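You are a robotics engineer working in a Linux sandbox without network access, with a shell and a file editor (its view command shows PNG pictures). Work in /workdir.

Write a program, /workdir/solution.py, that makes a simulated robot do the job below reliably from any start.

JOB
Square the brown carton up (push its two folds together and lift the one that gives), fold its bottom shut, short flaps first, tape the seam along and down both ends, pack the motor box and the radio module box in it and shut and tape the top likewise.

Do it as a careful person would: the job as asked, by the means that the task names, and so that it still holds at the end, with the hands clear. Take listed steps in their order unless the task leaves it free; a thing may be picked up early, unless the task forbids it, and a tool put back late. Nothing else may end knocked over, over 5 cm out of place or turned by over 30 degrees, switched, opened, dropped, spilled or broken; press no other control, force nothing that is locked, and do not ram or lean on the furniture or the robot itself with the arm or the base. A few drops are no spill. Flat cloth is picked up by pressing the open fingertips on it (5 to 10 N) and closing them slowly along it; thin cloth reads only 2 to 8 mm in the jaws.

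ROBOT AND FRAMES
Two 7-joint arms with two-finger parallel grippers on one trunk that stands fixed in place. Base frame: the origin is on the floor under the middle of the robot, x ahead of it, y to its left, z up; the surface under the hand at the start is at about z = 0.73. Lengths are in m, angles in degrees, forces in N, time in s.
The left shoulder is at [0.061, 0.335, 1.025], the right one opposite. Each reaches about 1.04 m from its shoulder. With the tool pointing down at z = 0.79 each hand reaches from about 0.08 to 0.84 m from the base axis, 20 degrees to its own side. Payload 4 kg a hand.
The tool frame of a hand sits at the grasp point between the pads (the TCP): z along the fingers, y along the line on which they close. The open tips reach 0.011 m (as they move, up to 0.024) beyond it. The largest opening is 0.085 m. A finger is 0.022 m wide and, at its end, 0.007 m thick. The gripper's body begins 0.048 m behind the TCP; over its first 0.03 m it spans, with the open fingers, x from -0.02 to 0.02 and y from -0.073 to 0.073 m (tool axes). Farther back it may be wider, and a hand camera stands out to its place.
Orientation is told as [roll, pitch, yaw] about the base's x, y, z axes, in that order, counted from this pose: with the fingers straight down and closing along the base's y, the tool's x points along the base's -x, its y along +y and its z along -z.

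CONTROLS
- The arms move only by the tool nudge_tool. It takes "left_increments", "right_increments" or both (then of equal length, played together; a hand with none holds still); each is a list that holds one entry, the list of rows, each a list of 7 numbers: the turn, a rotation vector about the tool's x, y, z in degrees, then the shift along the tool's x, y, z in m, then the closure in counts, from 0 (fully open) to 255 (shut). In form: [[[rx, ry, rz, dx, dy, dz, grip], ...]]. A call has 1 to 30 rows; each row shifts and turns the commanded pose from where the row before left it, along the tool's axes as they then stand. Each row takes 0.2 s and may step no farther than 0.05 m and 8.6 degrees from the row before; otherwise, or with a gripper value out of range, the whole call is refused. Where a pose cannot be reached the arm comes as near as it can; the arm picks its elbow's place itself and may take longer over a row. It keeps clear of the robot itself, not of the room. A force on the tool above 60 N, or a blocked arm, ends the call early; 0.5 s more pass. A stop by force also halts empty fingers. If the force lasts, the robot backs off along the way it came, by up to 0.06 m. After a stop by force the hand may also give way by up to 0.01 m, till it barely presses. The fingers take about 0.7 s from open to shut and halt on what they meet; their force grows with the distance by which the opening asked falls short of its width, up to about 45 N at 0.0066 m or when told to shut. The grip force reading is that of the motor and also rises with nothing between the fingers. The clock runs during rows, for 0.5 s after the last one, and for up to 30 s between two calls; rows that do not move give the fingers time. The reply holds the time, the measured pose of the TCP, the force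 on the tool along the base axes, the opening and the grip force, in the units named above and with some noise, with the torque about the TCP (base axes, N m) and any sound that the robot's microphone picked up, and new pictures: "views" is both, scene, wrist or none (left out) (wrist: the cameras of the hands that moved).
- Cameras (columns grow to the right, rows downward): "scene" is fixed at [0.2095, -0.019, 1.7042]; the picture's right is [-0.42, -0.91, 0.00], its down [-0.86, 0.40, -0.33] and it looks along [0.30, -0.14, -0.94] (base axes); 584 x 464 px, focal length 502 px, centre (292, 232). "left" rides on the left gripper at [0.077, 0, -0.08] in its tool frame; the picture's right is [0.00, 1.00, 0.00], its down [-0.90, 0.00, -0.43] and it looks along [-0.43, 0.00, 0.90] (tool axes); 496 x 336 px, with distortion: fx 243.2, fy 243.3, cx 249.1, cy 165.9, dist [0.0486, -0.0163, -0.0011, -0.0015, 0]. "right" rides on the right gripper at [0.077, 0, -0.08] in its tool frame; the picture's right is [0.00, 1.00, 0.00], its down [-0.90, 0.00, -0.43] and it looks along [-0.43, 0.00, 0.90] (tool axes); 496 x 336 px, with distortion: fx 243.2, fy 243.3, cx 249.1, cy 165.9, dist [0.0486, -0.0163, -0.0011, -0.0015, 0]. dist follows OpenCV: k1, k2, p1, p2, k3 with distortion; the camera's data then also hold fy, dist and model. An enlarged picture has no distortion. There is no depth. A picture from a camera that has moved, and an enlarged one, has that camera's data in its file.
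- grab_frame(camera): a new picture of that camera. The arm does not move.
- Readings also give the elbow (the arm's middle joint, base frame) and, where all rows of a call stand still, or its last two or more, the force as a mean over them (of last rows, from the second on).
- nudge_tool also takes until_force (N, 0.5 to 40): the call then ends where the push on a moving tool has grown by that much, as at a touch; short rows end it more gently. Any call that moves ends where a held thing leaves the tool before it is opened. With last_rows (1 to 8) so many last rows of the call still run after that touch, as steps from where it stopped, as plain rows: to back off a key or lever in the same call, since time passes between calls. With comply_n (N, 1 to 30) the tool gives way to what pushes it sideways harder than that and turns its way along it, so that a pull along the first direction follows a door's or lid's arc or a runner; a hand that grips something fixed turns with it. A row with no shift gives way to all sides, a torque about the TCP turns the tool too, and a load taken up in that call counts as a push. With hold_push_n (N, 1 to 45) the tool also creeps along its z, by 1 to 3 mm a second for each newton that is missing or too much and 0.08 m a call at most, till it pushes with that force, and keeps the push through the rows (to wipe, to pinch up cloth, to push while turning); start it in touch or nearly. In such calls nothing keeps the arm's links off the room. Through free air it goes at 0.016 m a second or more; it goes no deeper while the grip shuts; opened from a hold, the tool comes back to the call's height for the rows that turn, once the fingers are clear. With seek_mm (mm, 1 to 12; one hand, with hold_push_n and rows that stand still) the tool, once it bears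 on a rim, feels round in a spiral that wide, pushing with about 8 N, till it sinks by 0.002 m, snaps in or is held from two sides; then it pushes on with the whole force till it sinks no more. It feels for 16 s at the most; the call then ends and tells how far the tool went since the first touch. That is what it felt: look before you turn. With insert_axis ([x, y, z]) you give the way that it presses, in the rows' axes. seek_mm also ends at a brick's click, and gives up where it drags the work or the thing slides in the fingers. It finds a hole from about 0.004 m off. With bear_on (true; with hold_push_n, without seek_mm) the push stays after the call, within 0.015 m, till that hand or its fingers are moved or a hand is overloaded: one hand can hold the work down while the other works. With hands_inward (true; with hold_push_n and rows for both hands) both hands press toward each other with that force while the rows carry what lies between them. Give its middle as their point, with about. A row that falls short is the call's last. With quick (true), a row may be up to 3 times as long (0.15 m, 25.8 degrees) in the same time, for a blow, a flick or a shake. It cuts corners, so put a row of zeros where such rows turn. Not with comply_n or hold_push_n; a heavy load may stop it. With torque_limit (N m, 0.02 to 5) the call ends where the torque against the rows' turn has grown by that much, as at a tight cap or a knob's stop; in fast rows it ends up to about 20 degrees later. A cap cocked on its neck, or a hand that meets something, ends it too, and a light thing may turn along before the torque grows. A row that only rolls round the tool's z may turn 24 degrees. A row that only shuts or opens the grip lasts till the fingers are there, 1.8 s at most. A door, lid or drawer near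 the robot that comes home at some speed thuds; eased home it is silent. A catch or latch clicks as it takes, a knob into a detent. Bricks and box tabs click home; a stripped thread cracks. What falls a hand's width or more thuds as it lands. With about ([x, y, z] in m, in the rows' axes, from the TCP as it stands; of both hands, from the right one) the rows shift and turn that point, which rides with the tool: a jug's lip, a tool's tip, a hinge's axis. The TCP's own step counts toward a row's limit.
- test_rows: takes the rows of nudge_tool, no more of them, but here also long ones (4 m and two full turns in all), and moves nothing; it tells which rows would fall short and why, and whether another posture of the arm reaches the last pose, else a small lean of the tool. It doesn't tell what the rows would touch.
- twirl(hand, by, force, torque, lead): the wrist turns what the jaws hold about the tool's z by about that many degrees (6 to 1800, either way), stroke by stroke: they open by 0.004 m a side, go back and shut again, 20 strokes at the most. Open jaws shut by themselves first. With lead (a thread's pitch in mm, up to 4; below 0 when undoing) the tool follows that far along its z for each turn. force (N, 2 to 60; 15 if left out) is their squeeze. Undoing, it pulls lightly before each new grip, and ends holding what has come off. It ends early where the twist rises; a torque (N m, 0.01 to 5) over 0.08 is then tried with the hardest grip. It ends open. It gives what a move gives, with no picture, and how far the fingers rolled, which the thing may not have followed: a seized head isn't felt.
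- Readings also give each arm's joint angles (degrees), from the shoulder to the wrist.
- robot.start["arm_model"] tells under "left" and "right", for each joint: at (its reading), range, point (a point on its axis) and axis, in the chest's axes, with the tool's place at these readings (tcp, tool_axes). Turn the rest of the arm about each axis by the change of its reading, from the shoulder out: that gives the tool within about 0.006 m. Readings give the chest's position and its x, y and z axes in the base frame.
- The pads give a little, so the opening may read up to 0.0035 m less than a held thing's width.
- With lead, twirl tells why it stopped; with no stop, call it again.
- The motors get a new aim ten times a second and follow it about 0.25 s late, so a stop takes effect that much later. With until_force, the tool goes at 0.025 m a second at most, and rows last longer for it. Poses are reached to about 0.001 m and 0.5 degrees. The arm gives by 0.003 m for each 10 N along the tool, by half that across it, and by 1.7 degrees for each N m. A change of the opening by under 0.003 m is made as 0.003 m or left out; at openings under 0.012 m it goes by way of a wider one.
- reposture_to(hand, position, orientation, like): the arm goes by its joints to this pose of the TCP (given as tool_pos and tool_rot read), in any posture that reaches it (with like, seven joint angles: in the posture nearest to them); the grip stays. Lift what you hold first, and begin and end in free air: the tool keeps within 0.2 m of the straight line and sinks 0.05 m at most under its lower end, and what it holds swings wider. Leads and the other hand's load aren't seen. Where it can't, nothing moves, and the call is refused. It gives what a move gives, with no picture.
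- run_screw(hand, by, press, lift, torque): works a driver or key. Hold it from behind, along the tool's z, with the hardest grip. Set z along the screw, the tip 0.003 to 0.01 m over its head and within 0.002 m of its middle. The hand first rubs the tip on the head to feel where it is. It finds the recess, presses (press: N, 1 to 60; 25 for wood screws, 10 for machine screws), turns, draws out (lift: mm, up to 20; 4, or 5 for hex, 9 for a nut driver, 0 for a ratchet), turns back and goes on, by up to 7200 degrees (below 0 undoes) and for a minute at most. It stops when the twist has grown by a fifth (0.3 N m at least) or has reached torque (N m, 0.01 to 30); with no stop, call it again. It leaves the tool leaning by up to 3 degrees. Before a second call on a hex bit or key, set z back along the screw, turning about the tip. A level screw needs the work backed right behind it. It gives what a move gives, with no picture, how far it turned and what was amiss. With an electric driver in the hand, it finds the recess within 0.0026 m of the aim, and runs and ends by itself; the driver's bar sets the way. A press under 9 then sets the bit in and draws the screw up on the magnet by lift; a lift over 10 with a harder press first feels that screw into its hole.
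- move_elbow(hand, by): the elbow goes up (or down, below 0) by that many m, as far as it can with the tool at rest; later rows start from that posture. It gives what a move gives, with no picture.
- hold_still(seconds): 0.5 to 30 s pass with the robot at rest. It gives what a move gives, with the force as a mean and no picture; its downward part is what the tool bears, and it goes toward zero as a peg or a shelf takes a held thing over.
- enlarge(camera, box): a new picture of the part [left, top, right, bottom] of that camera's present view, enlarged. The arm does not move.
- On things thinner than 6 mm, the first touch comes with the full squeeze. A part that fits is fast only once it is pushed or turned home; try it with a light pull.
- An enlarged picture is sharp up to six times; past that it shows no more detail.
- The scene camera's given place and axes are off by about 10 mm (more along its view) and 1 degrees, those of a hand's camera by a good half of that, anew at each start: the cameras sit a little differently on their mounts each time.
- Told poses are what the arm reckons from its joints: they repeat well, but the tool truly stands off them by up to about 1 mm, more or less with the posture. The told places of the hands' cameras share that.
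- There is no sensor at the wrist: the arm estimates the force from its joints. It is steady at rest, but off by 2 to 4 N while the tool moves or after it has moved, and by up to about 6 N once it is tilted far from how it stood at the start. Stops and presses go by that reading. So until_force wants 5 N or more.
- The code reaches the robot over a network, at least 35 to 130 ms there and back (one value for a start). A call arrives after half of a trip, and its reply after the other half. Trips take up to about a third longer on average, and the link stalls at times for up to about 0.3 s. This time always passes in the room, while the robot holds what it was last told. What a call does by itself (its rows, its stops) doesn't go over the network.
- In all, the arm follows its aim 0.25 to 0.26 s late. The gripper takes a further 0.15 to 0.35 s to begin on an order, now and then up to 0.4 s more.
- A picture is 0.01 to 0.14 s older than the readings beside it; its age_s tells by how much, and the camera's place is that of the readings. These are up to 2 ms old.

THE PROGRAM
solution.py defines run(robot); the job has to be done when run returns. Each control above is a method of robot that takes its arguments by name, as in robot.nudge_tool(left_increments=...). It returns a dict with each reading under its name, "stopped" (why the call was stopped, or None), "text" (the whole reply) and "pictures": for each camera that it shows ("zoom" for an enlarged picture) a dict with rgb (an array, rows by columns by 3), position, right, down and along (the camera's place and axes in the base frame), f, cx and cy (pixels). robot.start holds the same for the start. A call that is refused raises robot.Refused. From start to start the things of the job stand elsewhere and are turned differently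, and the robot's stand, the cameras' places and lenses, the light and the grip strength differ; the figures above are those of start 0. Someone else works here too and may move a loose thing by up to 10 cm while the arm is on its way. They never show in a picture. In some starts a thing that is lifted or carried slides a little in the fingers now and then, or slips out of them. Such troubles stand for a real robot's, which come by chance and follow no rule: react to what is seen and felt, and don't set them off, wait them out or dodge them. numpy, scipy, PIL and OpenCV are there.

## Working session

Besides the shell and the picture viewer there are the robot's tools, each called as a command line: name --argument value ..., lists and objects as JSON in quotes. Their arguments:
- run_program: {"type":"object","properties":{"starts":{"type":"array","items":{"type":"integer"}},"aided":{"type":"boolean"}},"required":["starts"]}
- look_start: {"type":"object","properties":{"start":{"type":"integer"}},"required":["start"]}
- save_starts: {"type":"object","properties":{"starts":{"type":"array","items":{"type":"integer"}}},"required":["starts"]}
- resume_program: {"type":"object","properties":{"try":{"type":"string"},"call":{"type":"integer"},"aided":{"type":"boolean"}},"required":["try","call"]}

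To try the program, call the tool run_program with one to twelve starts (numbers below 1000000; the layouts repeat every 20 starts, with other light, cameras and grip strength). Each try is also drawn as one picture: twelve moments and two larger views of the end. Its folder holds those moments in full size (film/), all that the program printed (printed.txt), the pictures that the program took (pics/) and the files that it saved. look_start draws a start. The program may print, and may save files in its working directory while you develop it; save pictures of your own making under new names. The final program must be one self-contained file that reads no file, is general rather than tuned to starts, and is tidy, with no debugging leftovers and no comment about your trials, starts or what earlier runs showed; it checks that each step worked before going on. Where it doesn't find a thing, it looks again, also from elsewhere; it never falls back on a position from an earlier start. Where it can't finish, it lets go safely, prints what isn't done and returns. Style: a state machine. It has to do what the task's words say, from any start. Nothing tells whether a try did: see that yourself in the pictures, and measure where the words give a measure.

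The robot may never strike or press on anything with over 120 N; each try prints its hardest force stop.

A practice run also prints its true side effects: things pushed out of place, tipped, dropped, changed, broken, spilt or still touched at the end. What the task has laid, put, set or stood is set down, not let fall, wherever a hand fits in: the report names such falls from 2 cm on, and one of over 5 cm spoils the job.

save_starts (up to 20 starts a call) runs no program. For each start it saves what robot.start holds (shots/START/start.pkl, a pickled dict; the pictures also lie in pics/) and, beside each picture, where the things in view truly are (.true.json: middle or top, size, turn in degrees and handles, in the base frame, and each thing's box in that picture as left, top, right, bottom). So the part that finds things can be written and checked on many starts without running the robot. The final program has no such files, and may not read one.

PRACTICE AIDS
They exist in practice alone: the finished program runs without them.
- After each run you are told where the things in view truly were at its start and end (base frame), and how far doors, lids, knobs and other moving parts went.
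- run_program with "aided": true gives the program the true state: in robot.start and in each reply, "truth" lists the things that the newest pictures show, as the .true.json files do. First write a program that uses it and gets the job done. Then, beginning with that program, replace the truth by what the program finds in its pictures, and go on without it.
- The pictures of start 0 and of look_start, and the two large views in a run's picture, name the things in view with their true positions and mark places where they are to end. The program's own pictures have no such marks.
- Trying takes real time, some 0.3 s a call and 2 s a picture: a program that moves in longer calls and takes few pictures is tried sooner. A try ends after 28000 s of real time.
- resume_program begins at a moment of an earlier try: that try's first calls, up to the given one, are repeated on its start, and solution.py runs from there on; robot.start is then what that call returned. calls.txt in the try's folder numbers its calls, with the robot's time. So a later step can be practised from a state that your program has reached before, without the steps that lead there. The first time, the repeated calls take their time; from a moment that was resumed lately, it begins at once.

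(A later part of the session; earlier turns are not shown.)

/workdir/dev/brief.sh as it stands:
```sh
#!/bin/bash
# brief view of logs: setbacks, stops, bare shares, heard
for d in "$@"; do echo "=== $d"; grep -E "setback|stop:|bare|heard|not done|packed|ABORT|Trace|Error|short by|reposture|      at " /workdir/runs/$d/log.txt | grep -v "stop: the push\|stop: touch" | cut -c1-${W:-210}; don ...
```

run_program --starts '[37,20,21,27,28,32,38,43]' --aided true

```text
start 37: the program ran to its end; ended at 1145 s after 640 calls; force stops 0; side effects: none; picture: runs/084_start37/film.png
truly, at the start (base frame, m): brown carton middle [0.472, -0.1, 0.732], turned -104.0 degrees; motor box middle [0.602, 0.108, 0.75], turned 134.0 degrees; brown carton inside top [0.431, -0.09, 0.803], turned -104.0 degrees; radio module box middle [0.651, -0.065, 0.746], turned 104.0 degrees; brown carton back top flap middle [0.519, -0.256, 0.741], turned to 0.0 degrees (shut 90.0, open 0.0); red tape gun middle [0.583, -0.444, 0.759], turned 10.0 degrees; brown carton back wall middle [0.438, -0.236, 0.741], turned to 178.0 degrees (shut 90.0, open 0.0); brown carton back bottom flap middle [0.356, -0.215, 0.741], turned to 0.0 degrees (shut 90.0, open 0.0); brown carton front top flap middle [0.553, -0.12, 0.732], turned to 0.0 degrees (shut 90.0, open 0.0); brown carton left top flap middle [0.556, -0.09, 0.738], turned to 0.0 degrees (shut 90.0, open 0.0); brown carton left wall middle [0.479, -0.071, 0.738], turned to 2.0 degrees (shut 90.0, open 0.0); brown carton front bottom flap middle [0.39, -0.079, 0.732], turned to 0.0 degrees (shut 90.0, open 0.0); folded orange t-shirt middle [0.49, 0.368, 0.761], turned -89.0 degrees; brown carton left bottom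 flap middle [0.401, -0.051, 0.738], turned to 0.0 degrees (shut 90.0, open 0.0); folded orange t-shirt middle [0.493, 0.372, 0.74], turned -91.0 degrees; carton leaflet middle [0.872, -0.166, 0.863], turned -91.0 degrees
truly, at the end (base frame, m): brown carton middle [0.422, 0.009, 0.78], turned 18.0 degrees; folded orange t-shirt middle [0.49, 0.368, 0.761], turned -89.0 degrees; red tape gun middle [0.579, -0.44, 0.759], turned 10.0 degrees; brown carton back top flap middle [0.458, -0.092, 0.828], turned to 89.9 degrees (shut 90.0, open 0.0); brown carton back wall middle [0.469, -0.126, 0.78], turned to 91.4 degrees (shut 90.0, open 0.0); brown carton left top flap middle [0.382, -0.078, 0.824], turned to 89.8 degrees (shut 90.0, open 0.0); brown carton left wall middle [0.349, -0.09, 0.78], turned to 88.6 degrees (shut 90.0, open 0.0); brown carton right top flap middle [0.509, -0.039, 0.824], turned to 89.8 degrees (shut 90.0, open 0.0); brown carton front top flap middle [0.433, -0.025, 0.828], turned to 90.2 degrees (shut 90.0, open 0.0)
truly, parts that move: brown carton back top flap turns from 90 (shut) to 0 (open) degrees: 0 at the start, -0.3 to 90.1 on the way, 89.9 at the end; brown carton back wall turns from 90 (shut) to 0 (open) degrees: 178 at the start, 45 to 178 on the way, 91.4 at the end; brown carton back bottom flap turns from 90 (shut) to 0 (open) degrees: 0 at the start, 0 to 90 on the way, 90 at the end; brown carton front top flap turns from 90 (shut) to 0 (open) degrees: 0 at the start, -1.2 to 90.2 on the way, 90.2 at the end; brown carton left top flap turns from 90 (shut) to 0 (open) degrees: 0 at the start, 0 to 113.7 on the way, 89.8 at the end; brown carton left wall turns from 90 (shut) to 0 (open) degrees: 2 at the start,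 2 to 135 on the way, 88.6 at the end; brown carton front bottom flap turns from 90 (shut) to 0 (open) degrees: 0 at the start, 0 to 90.1 on the way, 90 at the end; brown carton left bottom flap turns from 90 (shut) to 0 (open) degrees: 0 at the start, 0 to 113 on the way, 89.7 at the end

start 20: the program ran to its end; ended at 1059 s after 586 calls; force stops 0; side effects: none; picture: runs/084_start20/film.png
truly, at the start (base frame, m): brown carton middle [0.425, -0.204, 0.732], turned -88.0 degrees; motor box middle [0.496, 0.079, 0.75], turned 68.0 degrees; brown carton inside top [0.383, -0.205, 0.803], turned -88.0 degrees; radio module box middle [0.693, 0.027, 0.746], turned 99.0 degrees; brown carton back top flap middle [0.513, -0.342, 0.741], turned to 0.0 degrees (shut 90.0, open 0.0); brown carton back wall middle [0.429, -0.344, 0.741], turned to 178.0 degrees (shut 90.0, open 0.0); brown carton back bottom flap middle [0.345, -0.346, 0.741], turned to 0.0 degrees (shut 90.0, open 0.0); folded orange t-shirt middle [0.49, 0.268, 0.761], turned -89.0 degrees; brown carton front top flap middle [0.509, -0.202, 0.732], turned to 0.0 degrees (shut 90.0, open 0.0); brown carton left top flap middle [0.504, -0.172, 0.738], turned to 0.0 degrees (shut 90.0, open 0.0); brown carton left wall middle [0.424, -0.174, 0.738], turned to 2.0 degrees (shut 90.0, open 0.0); red tape gun middle [0.511, -0.629, 0.759], turned 0.0 degrees; brown carton front bottom flap middle [0.341, -0.206, 0.732], turned to 0.0 degrees (shut 90.0, open 0.0); brown carton left bottom flap middle [0.345, -0.176, 0.738], turned to 0.0 degrees (shut 90.0, open 0.0); carton leaflet middle [0.827, -0.284, 0.863], turned -94.0 degrees
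truly, at the end (base frame, m): brown carton middle [0.504, -0.056, 0.78], turned 6.0 degrees; brown carton back top flap middle [0.52, -0.163, 0.828], turned to 90.1 degrees (shut 90.0, open 0.0); folded orange t-shirt middle [0.49, 0.268, 0.761], turned -89.0 degrees; brown carton left top flap middle [0.448, -0.134, 0.824], turned to 89.9 degrees (shut 90.0, open 0.0); brown carton back wall middle [0.523, -0.199, 0.78], turned to 91.6 degrees (shut 90.0, open 0.0); folded orange t-shirt middle [0.493, 0.272, 0.74], turned -91.0 degrees; brown carton left wall middle [0.413, -0.139, 0.78], turned to 88.4 degrees (shut 90.0, open 0.0); brown carton right top flap middle [0.58, -0.121, 0.824], turned to 89.9 degrees (shut 90.0, open 0.0); brown carton front top flap middle [0.508, -0.092, 0.828], turned to 90.3 degrees (shut 90.0, open 0.0); red tape gun middle [0.509, -0.627, 0.759], turned -1.0 degrees; brown carton right wall middle [0.615, -0.117, 0.78], turned to 88.4 degrees (shut 90.0, open 0.0)
truly, parts that move: brown carton back top flap turns from 90 (shut) to 0 (open) degrees: 0 at the start, -0.7 to 90.3 on the way, 90.1 at the end; brown carton back wall turns from 90 (shut) to 0 (open) degrees: 178 at the start, 45 to 178 on the way, 91.6 at the end; brown carton back bottom flap turns from 90 (shut) to 0 (open) degrees: 0 at the start, 0 to 90.3 on the way, 90 at the end; brown carton front top flap turns from 90 (shut) to 0 (open) degrees: 0 at the start, -0.4 to 90.3 on the way, 90.3 at the end; brown carton left top flap turns from 90 (shut) to 0 (open) degrees: 0 at the start, 0 to 112.7 on the way, 89.9 at the end; brown carton left wall turns from 90 (shut) to 0 (open) degrees: 2 at the start, 2 to 135 on the way, 88.4 at the end; brown carton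 front bottom flap turns from 90 (shut) to 0 (open) degrees: 0 at the start, 0 to 90.2 on the way, 90 at the end; brown carton left bottom flap turns from 90 (shut) to 0 (open) degrees: 0 at the start, 0 to 111.6 on the way, 89.7 at the end

start 21: the program ran to its end; ended at 1152 s after 682 calls; force stops 0; side effects: none; picture: runs/084_start21/film.png
truly, at the start (base frame, m): brown carton middle [0.312, -0.16, 0.732], turned -69.0 degrees; motor box middle [0.538, 0.138, 0.75], turned -90.0 degrees; brown carton inside top [0.273, -0.176, 0.803], turned -69.0 degrees; radio module box middle [0.466, -0.011, 0.746], turned 156.0 degrees; brown carton back top flap middle [0.441, -0.26, 0.741], turned to 0.0 degrees (shut 90.0, open 0.0); brown carton back wall middle [0.363, -0.291, 0.741], turned to 178.0 degrees (shut 90.0, open 0.0); carton leaflet middle [0.718, -0.246, 0.863], turned -97.0 degrees; red tape gun middle [0.393, -0.533, 0.759], turned 20.0 degrees; brown carton left top flap middle [0.376, -0.103, 0.738], turned to 0.0 degrees (shut 90.0, open 0.0); brown carton back bottom flap middle [0.285, -0.321, 0.741], turned to 0.0 degrees (shut 90.0, open 0.0); brown carton front top flap middle [0.39, -0.13, 0.732], turned to 0.0 degrees (shut 90.0, open 0.0); brown carton left wall middle [0.301, -0.132, 0.738], turned to 2.0 degrees (shut 90.0, open 0.0); brown carton left bottom flap middle [0.227, -0.161, 0.738], turned to 0.0 degrees (shut 90.0, open 0.0); folded orange t-shirt middle [0.39, 0.318, 0.761], turned -89.0 degrees; brown carton front bottom flap middle [0.234, -0.191, 0.732], turned to 0.0 degrees (shut 90.0, open 0.0); folded orange t-shirt middle [0.393, 0.322, 0.74], turned -91.0 degrees
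truly, at the end (base frame, m): brown carton middle [0.445, -0.077, 0.78], turned 9.0 degrees; brown carton back top flap middle [0.466, -0.183, 0.828], turned to 90.1 degrees (shut 90.0, open 0.0); brown carton back wall middle [0.472, -0.218, 0.78], turned to 91.5 degrees (shut 90.0, open 0.0); brown carton left top flap middle [0.393, -0.158, 0.824], turned to 89.9 degrees (shut 90.0, open 0.0); red tape gun middle [0.393, -0.531, 0.759], turned 19.0 degrees; brown carton right top flap middle [0.524, -0.138, 0.824], turned to 89.9 degrees (shut 90.0, open 0.0); brown carton front top flap middle [0.451, -0.112, 0.828], turned to 90.3 degrees (shut 90.0, open 0.0); brown carton left wall middle [0.358, -0.164, 0.78], turned to 88.5 degrees (shut 90.0, open 0.0); carton leaflet middle [0.718, -0.246, 0.863], turned -97.0 degrees; brown carton right wall middle [0.559, -0.131, 0.78], turned to 88.5 degrees (shut 90.0, open 0.0); brown carton front bottom flap middle [0.451, -0.112, 0.732], turned to 90.0 degrees (shut 90.0, open 0.0)
truly, parts that move: brown carton back top flap turns from 90 (shut) to 0 (open) degrees: 0 at the start, -0.3 to 90.3 on the way, 90.1 at the end; brown carton back wall turns from 90 (shut) to 0 (open) degrees: 178 at the start, 45 to 178 on the way, 91.5 at the end; brown carton left top flap turns from 90 (shut) to 0 (open) degrees: 0 at the start, 0 to 118.2 on the way, 89.9 at the end; brown carton back bottom flap turns from 90 (shut) to 0 (open) degrees: 0 at the start, 0 to 90.3 on the way, 90 at the end; brown carton front top flap turns from 90 (shut) to 0 (open) degrees: 0 at the start, -1 to 90.4 on the way, 90.3 at the end; brown carton left wall turns from 90 (shut) to 0 (open) degrees: 2 at the start, 2 to 135 on the way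, 88.5 at the end; brown carton left bottom flap turns from 90 (shut) to 0 (open) degrees: 0 at the start, 0 to 116.8 on the way, 89.7 at the end; brown carton front bottom flap turns from 90 (shut) to 0 (open) degrees: 0 at the start, -1.9 to 90.3 on the way, 90 at the end

start 27: the program ran to its end; ended at 1188 s after 668 calls; force stops 0; side effects: none; picture: runs/084_start27/film.png
truly, at the start (base frame, m): brown carton middle [0.328, -0.105, 0.732], turned -97.0 degrees; motor box middle [0.464, 0.113, 0.75], turned 70.0 degrees; brown carton inside top [0.286, -0.1, 0.803], turned -97.0 degrees; radio module box middle [0.311, 0.097, 0.746], turned -174.0 degrees; brown carton back top flap middle [0.395, -0.254, 0.741], turned to 0.0 degrees (shut 90.0, open 0.0); folded orange t-shirt middle [0.39, 0.418, 0.761], turned -89.0 degrees; brown carton back wall middle [0.311, -0.244, 0.741], turned to 178.0 degrees (shut 90.0, open 0.0); carton leaflet middle [0.645, -0.132, 0.863], turned -89.0 degrees; folded orange t-shirt middle [0.393, 0.422, 0.74], turned -91.0 degrees; red tape gun middle [0.518, -0.494, 0.759], turned -7.0 degrees; brown carton front top flap middle [0.411, -0.115, 0.732], turned to 0.0 degrees (shut 90.0, open 0.0); brown carton left top flap middle [0.411, -0.085, 0.738], turned to 0.0 degrees (shut 90.0, open 0.0); brown carton back bottom flap middle [0.228, -0.234, 0.741], turned to 0.0 degrees (shut 90.0, open 0.0); brown carton left wall middle [0.332, -0.075, 0.738], turned to 2.0 degrees (shut 90.0, open 0.0); brown carton front bottom flap middle [0.245, -0.095, 0.732], turned to 0.0 degrees (shut 90.0, open 0.0); brown carton left bottom flap middle [0.252, -0.066, 0.738], turned to 0.0 degrees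 (shut 90.0, open 0.0)
truly, at the end (base frame, m): brown carton middle [0.425, 0.232, 0.78], turned 4.0 degrees; brown carton front top flap middle [0.428, 0.197, 0.828], turned to 90.3 degrees (shut 90.0, open 0.0); folded orange t-shirt middle [0.39, 0.418, 0.761], turned -89.0 degrees; brown carton right top flap middle [0.497, 0.165, 0.824], turned to 89.9 degrees (shut 90.0, open 0.0); brown carton left top flap middle [0.365, 0.156, 0.824], turned to 89.9 degrees (shut 90.0, open 0.0); folded orange t-shirt middle [0.393, 0.422, 0.74], turned -91.0 degrees; red tape gun middle [0.511, -0.49, 0.759], turned -8.0 degrees; brown carton back top flap middle [0.434, 0.125, 0.828], turned to 90.1 degrees (shut 90.0, open 0.0); brown carton right wall middle [0.533, 0.168, 0.78], turned to 89.5 degrees (shut 90.0, open 0.0); brown carton left wall middle [0.33, 0.153, 0.78], turned to 89.5 degrees (shut 90.0, open 0.0); carton leaflet middle [0.645, -0.132, 0.863], turned -89.0 degrees; brown carton back wall middle [0.437, 0.089, 0.78], turned to 90.5 degrees (shut 90.0, open 0.0)
truly, parts that move: brown carton back top flap turns from 90 (shut) to 0 (open) degrees: 0 at the start, -0.4 to 90.3 on the way, 90.1 at the end; brown carton back wall turns from 90 (shut) to 0 (open) degrees: 178 at the start, 45 to 178 on the way, 90.5 at the end; brown carton front top flap turns from 90 (shut) to 0 (open) degrees: 0 at the start, 0 to 90.3 on the way, 90.3 at the end; brown carton left top flap turns from 90 (shut) to 0 (open) degrees: 0 at the start, 0 to 114.1 on the way, 89.9 at the end; brown carton back bottom flap turns from 90 (shut) to 0 (open) degrees: 0 at the start, 0 to 90.3 on the way, 90 at the end; brown carton left wall turns from 90 (shut) to 0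 (open) degrees: 2 at the start, 2 to 135 on the way, 89.5 at the end; brown carton front bottom flap turns from 90 (shut) to 0 (open) degrees: 0 at the start, 0 to 90.2 on the way, 90 at the end; brown carton left bottom flap turns from 90 (shut) to 0 (open) degrees: 0 at the start, 0 to 115.5 on the way, 89.7 at the end

start 28: the program ran to its end; ended at 1074 s after 624 calls; force stops 0; side effects: none; picture: runs/084_start28/film.png
truly, at the start (base frame, m): brown carton middle [0.369, -0.286, 0.732], turned -56.0 degrees; motor box middle [0.313, -0.011, 0.75], turned 163.0 degrees; brown carton inside top [0.334, -0.309, 0.803], turned -56.0 degrees; radio module box middle [0.475, 0.04, 0.746], turned 114.0 degrees; red tape gun middle [0.519, -0.647, 0.759], turned -4.0 degrees; brown carton back bottom flap middle [0.378, -0.449, 0.741], turned to 0.0 degrees (shut 90.0, open 0.0); brown carton back wall middle [0.447, -0.402, 0.741], turned to 178.0 degrees (shut 90.0, open 0.0); brown carton left top flap middle [0.418, -0.216, 0.738], turned to 0.0 degrees (shut 90.0, open 0.0); brown carton front top flap middle [0.438, -0.239, 0.732], turned to 0.0 degrees (shut 90.0, open 0.0); brown carton left wall middle [0.352, -0.261, 0.738], turned to 2.0 degrees (shut 90.0, open 0.0); brown carton back top flap middle [0.517, -0.355, 0.741], turned to 0.0 degrees (shut 90.0, open 0.0); brown carton left bottom flap middle [0.286, -0.306, 0.738], turned to 0.0 degrees (shut 90.0, open 0.0); folded orange t-shirt middle [0.44, 0.268, 0.761], turned -89.0 degrees; brown carton front bottom flap middle [0.299, -0.333, 0.732], turned to 0.0 degrees (shut 90.0, open 0.0)
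truly, at the end (base frame, m): brown carton middle [0.464, -0.097, 0.78], turned 6.0 degrees; brown carton back top flap middle [0.476, -0.205, 0.828], turned to 90.0 degrees (shut 90.0, open 0.0); brown carton left top flap middle [0.406, -0.175, 0.824], turned to 89.8 degrees (shut 90.0, open 0.0); brown carton back wall middle [0.48, -0.24, 0.78], turned to 90.7 degrees (shut 90.0, open 0.0); folded orange t-shirt middle [0.44, 0.268, 0.761], turned -89.0 degrees; brown carton right top flap middle [0.538, -0.162, 0.824], turned to 89.8 degrees (shut 90.0, open 0.0); brown carton front top flap middle [0.468, -0.133, 0.828], turned to 90.1 degrees (shut 90.0, open 0.0); folded orange t-shirt middle [0.443, 0.272, 0.74], turned -91.0 degrees; brown carton left wall middle [0.371, -0.179, 0.78], turned to 89.3 degrees (shut 90.0, open 0.0); brown carton right wall middle [0.573, -0.159, 0.78], turned to 89.3 degrees (shut 90.0, open 0.0); carton leaflet middle [0.729, -0.195, 0.863], turned -93.0 degrees; red tape gun middle [0.519, -0.645, 0.759], turned -5.0 degrees
truly, parts that move: brown carton back bottom flap turns from 90 (shut) to 0 (open) degrees: 0 at the start, 0 to 90.3 on the way, 90 at the end; brown carton back wall turns from 90 (shut) to 0 (open) degrees: 178 at the start, 45 to 178 on the way, 90.7 at the end; brown carton left top flap turns from 90 (shut) to 0 (open) degrees: 0 at the start, 0 to 115.8 on the way, 89.8 at the end; brown carton front top flap turns from 90 (shut) to 0 (open) degrees: 0 at the start, -1.3 to 90.2 on the way, 90.1 at the end; brown carton left wall turns from 90 (shut) to 0 (open) degrees: 2 at the start, 2 to 135 on the way, 89.3 at the end; brown carton back top flap turns from 90 (shut) to 0 (open) degrees: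 0 at the start, 0 to 90.2 on the way, 90 at the end; brown carton left bottom flap turns from 90 (shut) to 0 (open) degrees: 0 at the start, 0 to 115.8 on the way, 89.7 at the end; brown carton front bottom flap turns from 90 (shut) to 0 (open) degrees: 0 at the start, 0 to 90.3 on the way, 90 at the end

start 32: the program ran to its end; ended at 949 s after 554 calls; force stops 0; side effects: none; picture: runs/084_start32/film.png
truly, at the start (base frame, m): brown carton middle [0.489, -0.116, 0.732], turned 15.0 degrees; motor box middle [0.571, 0.103, 0.75], turned -5.0 degrees; brown carton inside top [0.5, -0.157, 0.803], turned 15.0 degrees; radio module box middle [0.498, 0.212, 0.746], turned 140.0 degrees; brown carton left bottom flap middle [0.48, -0.201, 0.738], turned to 0.0 degrees (shut 90.0, open 0.0); brown carton front bottom flap middle [0.511, -0.197, 0.732], turned to 0.0 degrees (shut 90.0, open 0.0); red tape gun middle [0.529, -0.369, 0.759], turned 16.0 degrees; brown carton left wall middle [0.46, -0.124, 0.738], turned to 2.0 degrees (shut 90.0, open 0.0); brown carton back bottom flap middle [0.646, -0.162, 0.741], turned to 0.0 degrees (shut 90.0, open 0.0); brown carton left top flap middle [0.44, -0.046, 0.738], turned to 0.0 degrees (shut 90.0, open 0.0); brown carton back wall middle [0.625, -0.081, 0.741], turned to 178.0 degrees (shut 90.0, open 0.0); brown carton front top flap middle [0.468, -0.035, 0.732], turned to 0.0 degrees (shut 90.0, open 0.0); brown carton back top flap middle [0.603, 0.001, 0.741], turned to 0.0 degrees (shut 90.0, open 0.0); brown carton right top flap middle [0.633, 0.004, 0.734], turned to -0.0 degrees (shut 90.0, open 0.0); folded orange t-shirt middle [0.49, 0.418, 0.761], turned -89.0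 degrees; folded orange t-shirt middle [0.493, 0.422, 0.74], turned -91.0 degrees
truly, at the end (base frame, m): brown carton middle [0.461, 0.1, 0.78], turned 14.0 degrees; folded orange t-shirt middle [0.49, 0.418, 0.761], turned -89.0 degrees; red tape gun middle [0.53, -0.369, 0.759], turned 15.0 degrees; folded orange t-shirt middle [0.493, 0.422, 0.74], turned -91.0 degrees; brown carton front top flap middle [0.47, 0.065, 0.828], turned to 90.3 degrees (shut 90.0, open 0.0); brown carton right top flap middle [0.543, 0.046, 0.824], turned to 89.9 degrees (shut 90.0, open 0.0); brown carton left top flap middle [0.415, 0.014, 0.824], turned to 89.9 degrees (shut 90.0, open 0.0); brown carton back top flap middle [0.488, -0.005, 0.828], turned to 90.1 degrees (shut 90.0, open 0.0); brown carton back wall middle [0.497, -0.039, 0.78], turned to 90.5 degrees (shut 90.0, open 0.0); brown carton right wall middle [0.578, 0.055, 0.78], turned to 89.5 degrees (shut 90.0, open 0.0)
truly, parts that move: brown carton left bottom flap turns from 90 (shut) to 0 (open) degrees: 0 at the start, 0 to 114.3 on the way, 89.7 at the end; brown carton front bottom flap turns from 90 (shut) to 0 (open) degrees: 0 at the start, 0 to 90.3 on the way, 90 at the end; brown carton left wall turns from 90 (shut) to 0 (open) degrees: 2 at the start, 2 to 135 on the way, 89.5 at the end; brown carton back bottom flap turns from 90 (shut) to 0 (open) degrees: 0 at the start, 0 to 90.3 on the way, 90 at the end; brown carton left top flap turns from 90 (shut) to 0 (open) degrees: 0 at the start, 0 to 115.5 on the way, 89.9 at the end; brown carton back wall turns from 90 (shut) to 0 (open) degrees: 178 at the start, 45 to 178 on the way, 90.5 at the end; brown carton front top flap turns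 from 90 (shut) to 0 (open) degrees: 0 at the start, -0.4 to 90.3 on the way, 90.3 at the end; brown carton back top flap turns from 90 (shut) to 0 (open) degrees: 0 at the start, 0 to 90.3 on the way, 90.1 at the end

start 38: the program ran to its end; ended at 499 s after 283 calls; force stops 0; side effects: tape gun is still touched; pressed on wallx- with the arm or base; picture: runs/084_start38/film.png
truly, at the start (base frame, m): motor box middle [0.429, -0.096, 0.75], turned 27.0 degrees; brown carton inside top [0.321, -0.336, 0.803], turned -69.0 degrees; radio module box middle [0.55, 0.053, 0.746], turned 142.0 degrees; brown carton back bottom flap middle [0.332, -0.482, 0.741], turned to 0.0 degrees (shut 90.0, open 0.0); brown carton back wall middle [0.41, -0.452, 0.741], turned to 178.0 degrees (shut 90.0, open 0.0); brown carton front bottom flap middle [0.282, -0.351, 0.732], turned to 0.0 degrees (shut 90.0, open 0.0); brown carton back top flap middle [0.489, -0.422, 0.741], turned to 0.0 degrees (shut 90.0, open 0.0); brown carton left bottom flap middle [0.275, -0.321, 0.738], turned to 0.0 degrees (shut 90.0, open 0.0); brown carton left wall middle [0.35, -0.293, 0.738], turned to 2.0 degrees (shut 90.0, open 0.0); brown carton front top flap middle [0.439, -0.291, 0.732], turned to 0.0 degrees (shut 90.0, open 0.0); brown carton left top flap middle [0.424, -0.264, 0.738], turned to 0.0 degrees (shut 90.0, open 0.0); folded orange t-shirt middle [0.39, 0.268, 0.761], turned -89.0 degrees; red tape gun middle [0.56, -0.624, 0.759], turned 15.0 degrees; folded orange t-shirt middle [0.393, 0.272, 0.74], turned -91.0 degrees
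truly, at the end (base frame, m): brown carton middle [0.502, -0.053, 0.849], turned -171.0 degrees; brown carton inside top [0.513, -0.124, 0.891], turned -171.0 degrees; radio module box middle [0.571, 0.332, 0.746], turned 180.0 degrees; brown carton front bottom flap middle [0.508, -0.088, 0.897], turned to 90.2 degrees (shut 90.0, open 0.0); brown carton right bottom flap middle [0.447, -0.135, 0.893], turned to 89.9 degrees (shut 90.0, open 0.0); brown carton left bottom flap middle [0.577, -0.114, 0.893], turned to 89.9 degrees (shut 90.0, open 0.0); brown carton back bottom flap middle [0.516, -0.16, 0.897], turned to 90.1 degrees (shut 90.0, open 0.0); brown carton right wall middle [0.411, -0.14, 0.849], turned to 88.8 degrees (shut 90.0, open 0.0); brown carton left wall middle [0.613, -0.109, 0.849], turned to 88.8 degrees (shut 90.0, open 0.0); brown carton back wall middle [0.522, -0.196, 0.849], turned to 91.2 degrees (shut 90.0, open 0.0); red tape gun middle [0.313, -0.155, 0.865], turned 12.0 degrees; brown carton front top flap middle [0.502, -0.054, 0.765], turned to 0.6 degrees (shut 90.0, open 0.0); brown carton right top flap middle [0.412, -0.14, 0.769], turned to 1.3 degrees (shut 90.0, open 0.0); brown carton left top flap middle [0.613, -0.109, 0.769], turned to 0.0 degrees (shut 90.0, open 0.0); carton leaflet middle [0.76, -0.241, 0.863], turned -87.0 degrees; folded orange t-shirt middle [0.39, 0.268, 0.761], turned -89.0 degrees
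truly, parts that move: brown carton back bottom flap turns from 90 (shut) to 0 (open) degrees: 0 at the start, 0 to 90.3 on the way, 90.1 at the end; brown carton back wall turns from 90 (shut) to 0 (open) degrees: 178 at the start, 45 to 178 on the way, 91.2 at the end; brown carton front bottom flap turns from 90 (shut) to 0 (open) degrees: 0 at the start, 0 to 90.3 on the way, 90.2 at the end; brown carton back top flap turns from 90 (shut) to 0 (open) degrees: 0 at the start, -0.8 to 1.5 on the way, 0.7 at the end; brown carton left bottom flap turns from 90 (shut) to 0 (open) degrees: 0 at the start, 0 to 112.3 on the way, 89.9 at the end; brown carton left wall turns from 90 (shut) to 0 (open) degrees: 2 at the start, 2 to 135 on the way, 88.8 at the end; brown carton front top flap turns from 90 (shut) to 0 (open) degrees: 0 at the start, -0.4 to 2 on the way, 0.6 at the end; brown carton left top flap turns from 90 (shut) to 0 (open) degrees: 0 at the start, 0 to 0 on the way, 0 at the end

start 43: the program ran to its end; ended at 900 s after 502 calls; force stops 0; side effects: tape gun is still touched; picture: runs/084_start43/film.png
truly, at the start (base frame, m): brown carton middle [0.364, -0.21, 0.732], turned -61.0 degrees; motor box middle [0.369, 0.031, 0.75], turned 178.0 degrees; brown carton inside top [0.327, -0.231, 0.803], turned -61.0 degrees; radio module box middle [0.475, 0.052, 0.746], turned 81.0 degrees; red tape gun middle [0.478, -0.52, 0.759], turned 22.0 degrees; brown carton left top flap middle [0.418, -0.145, 0.738], turned to 0.0 degrees (shut 90.0, open 0.0); brown carton front top flap middle [0.437, -0.169, 0.732], turned to 0.0 degrees (shut 90.0, open 0.0); brown carton right bottom flap middle [0.378, -0.398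, 0.734], turned to -0.0 degrees (shut 90.0, open 0.0); brown carton right wall middle [0.447, -0.359, 0.734], turned to 2.0 degrees (shut 90.0, open 0.0); brown carton back bottom flap middle [0.36, -0.373, 0.741], turned to 0.0 degrees (shut 90.0, open 0.0); carton leaflet middle [0.723, -0.108, 0.863], turned -100.0 degrees; brown carton back wall middle [0.433, -0.332, 0.741], turned to 178.0 degrees (shut 90.0, open 0.0); brown carton left wall middle [0.349, -0.184, 0.738], turned to 2.0 degrees (shut 90.0, open 0.0); brown carton right top flap middle [0.517, -0.319, 0.734], turned to -0.0 degrees (shut 90.0, open 0.0); folded orange t-shirt middle [0.39, 0.318, 0.761], turned -89.0 degrees; brown carton back top flap middle [0.506, -0.291, 0.741], turned to 0.0 degrees (shut 90.0, open 0.0)
truly, at the end (base frame, m): brown carton middle [0.394, 0.109, 0.849], turned -162.0 degrees; motor box middle [0.568, 0.455, 0.75], turned 179.0 degrees; brown carton inside top [0.416, 0.041, 0.891], turned -162.0 degrees; radio module box middle [0.569, 0.335, 0.746], turned -1.0 degrees; brown carton back bottom flap middle [0.426, 0.006, 0.897], turned to 90.0 degrees (shut 90.0, open 0.0); brown carton left bottom flap middle [0.478, 0.061, 0.893], turned to 90.0 degrees (shut 90.0, open 0.0); brown carton front bottom flap middle [0.405, 0.075, 0.897], turned to 90.3 degrees (shut 90.0, open 0.0); brown carton right bottom flap middle [0.352, 0.019, 0.893], turned to 90.0 degrees (shut 90.0, open 0.0); brown carton back wall middle [0.437, -0.028, 0.849], turned to 90.7 degrees (shut 90.0, open 0.0); brown carton left wall middle [0.512, 0.072, 0.849], turned to 89.3 degrees (shut 90.0, open 0.0); brown carton right wall middle [0.318, 0.009, 0.849], turned to 89.3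 degrees (shut 90.0, open 0.0); brown carton back top flap middle [0.437, -0.028, 0.765], turned to 0.9 degrees (shut 90.0, open 0.0); brown carton left top flap middle [0.512, 0.072, 0.769], turned to 0.0 degrees (shut 90.0, open 0.0); brown carton right top flap middle [0.318, 0.009, 0.769], turned to 0.2 degrees (shut 90.0, open 0.0); brown carton front top flap middle [0.394, 0.109, 0.765], turned to 0.4 degrees (shut 90.0, open 0.0); carton leaflet middle [0.726, -0.108, 0.863], turned -99.0 degrees
truly, parts that move: brown carton left top flap turns from 90 (shut) to 0 (open) degrees: 0 at the start, 0 to 0 on the way, 0 at the end; brown carton front top flap turns from 90 (shut) to 0 (open) degrees: 0 at the start, -0.9 to 1.1 on the way, 0.4 at the end; brown carton right bottom flap turns from 90 (shut) to 0 (open) degrees: -0 at the start, -0 to 110 on the way, 90 at the end; brown carton right wall turns from 90 (shut) to 0 (open) degrees: 2 at the start, 2 to 135 on the way, 89.3 at the end; brown carton back bottom flap turns from 90 (shut) to 0 (open) degrees: 0 at the start, 0 to 90.3 on the way, 90 at the end; brown carton back wall turns from 90 (shut) to 0 (open) degrees: 178 at the start, 45 to 178 on the way, 90.7 at the end; brown carton left wall turns from 90 (shut) to 0 (open) degrees: 2 at the start, 2 to 135 on the way, 89.3 at the end; brown carton right top flap turns from 90 (shut) to 0 (open) degrees: -0 at the start, -0 to 0.2 on the way, 0.2 at the end
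```

```bash
cd /workdir; ls runs | tail -20; W=170 dev/brief.sh runs/084_start38 runs/084_start43
```

```text
081_start5
081_start6
081_start8
082_start24
082_start25
082_start29
082_start31
082_start33
082_start36
082_start37
082_start39
083_start37
084_start20
084_start21
084_start27
084_start28
084_start32
084_start37
084_start38
084_start43
=== runs/084_start38
=== runs/084_start43grep: /workdir/runs/runs/084_start38/log.txt: No such file or directory
grep: /workdir/runs/runs/084_start43/log.txt: No such file or directory
```

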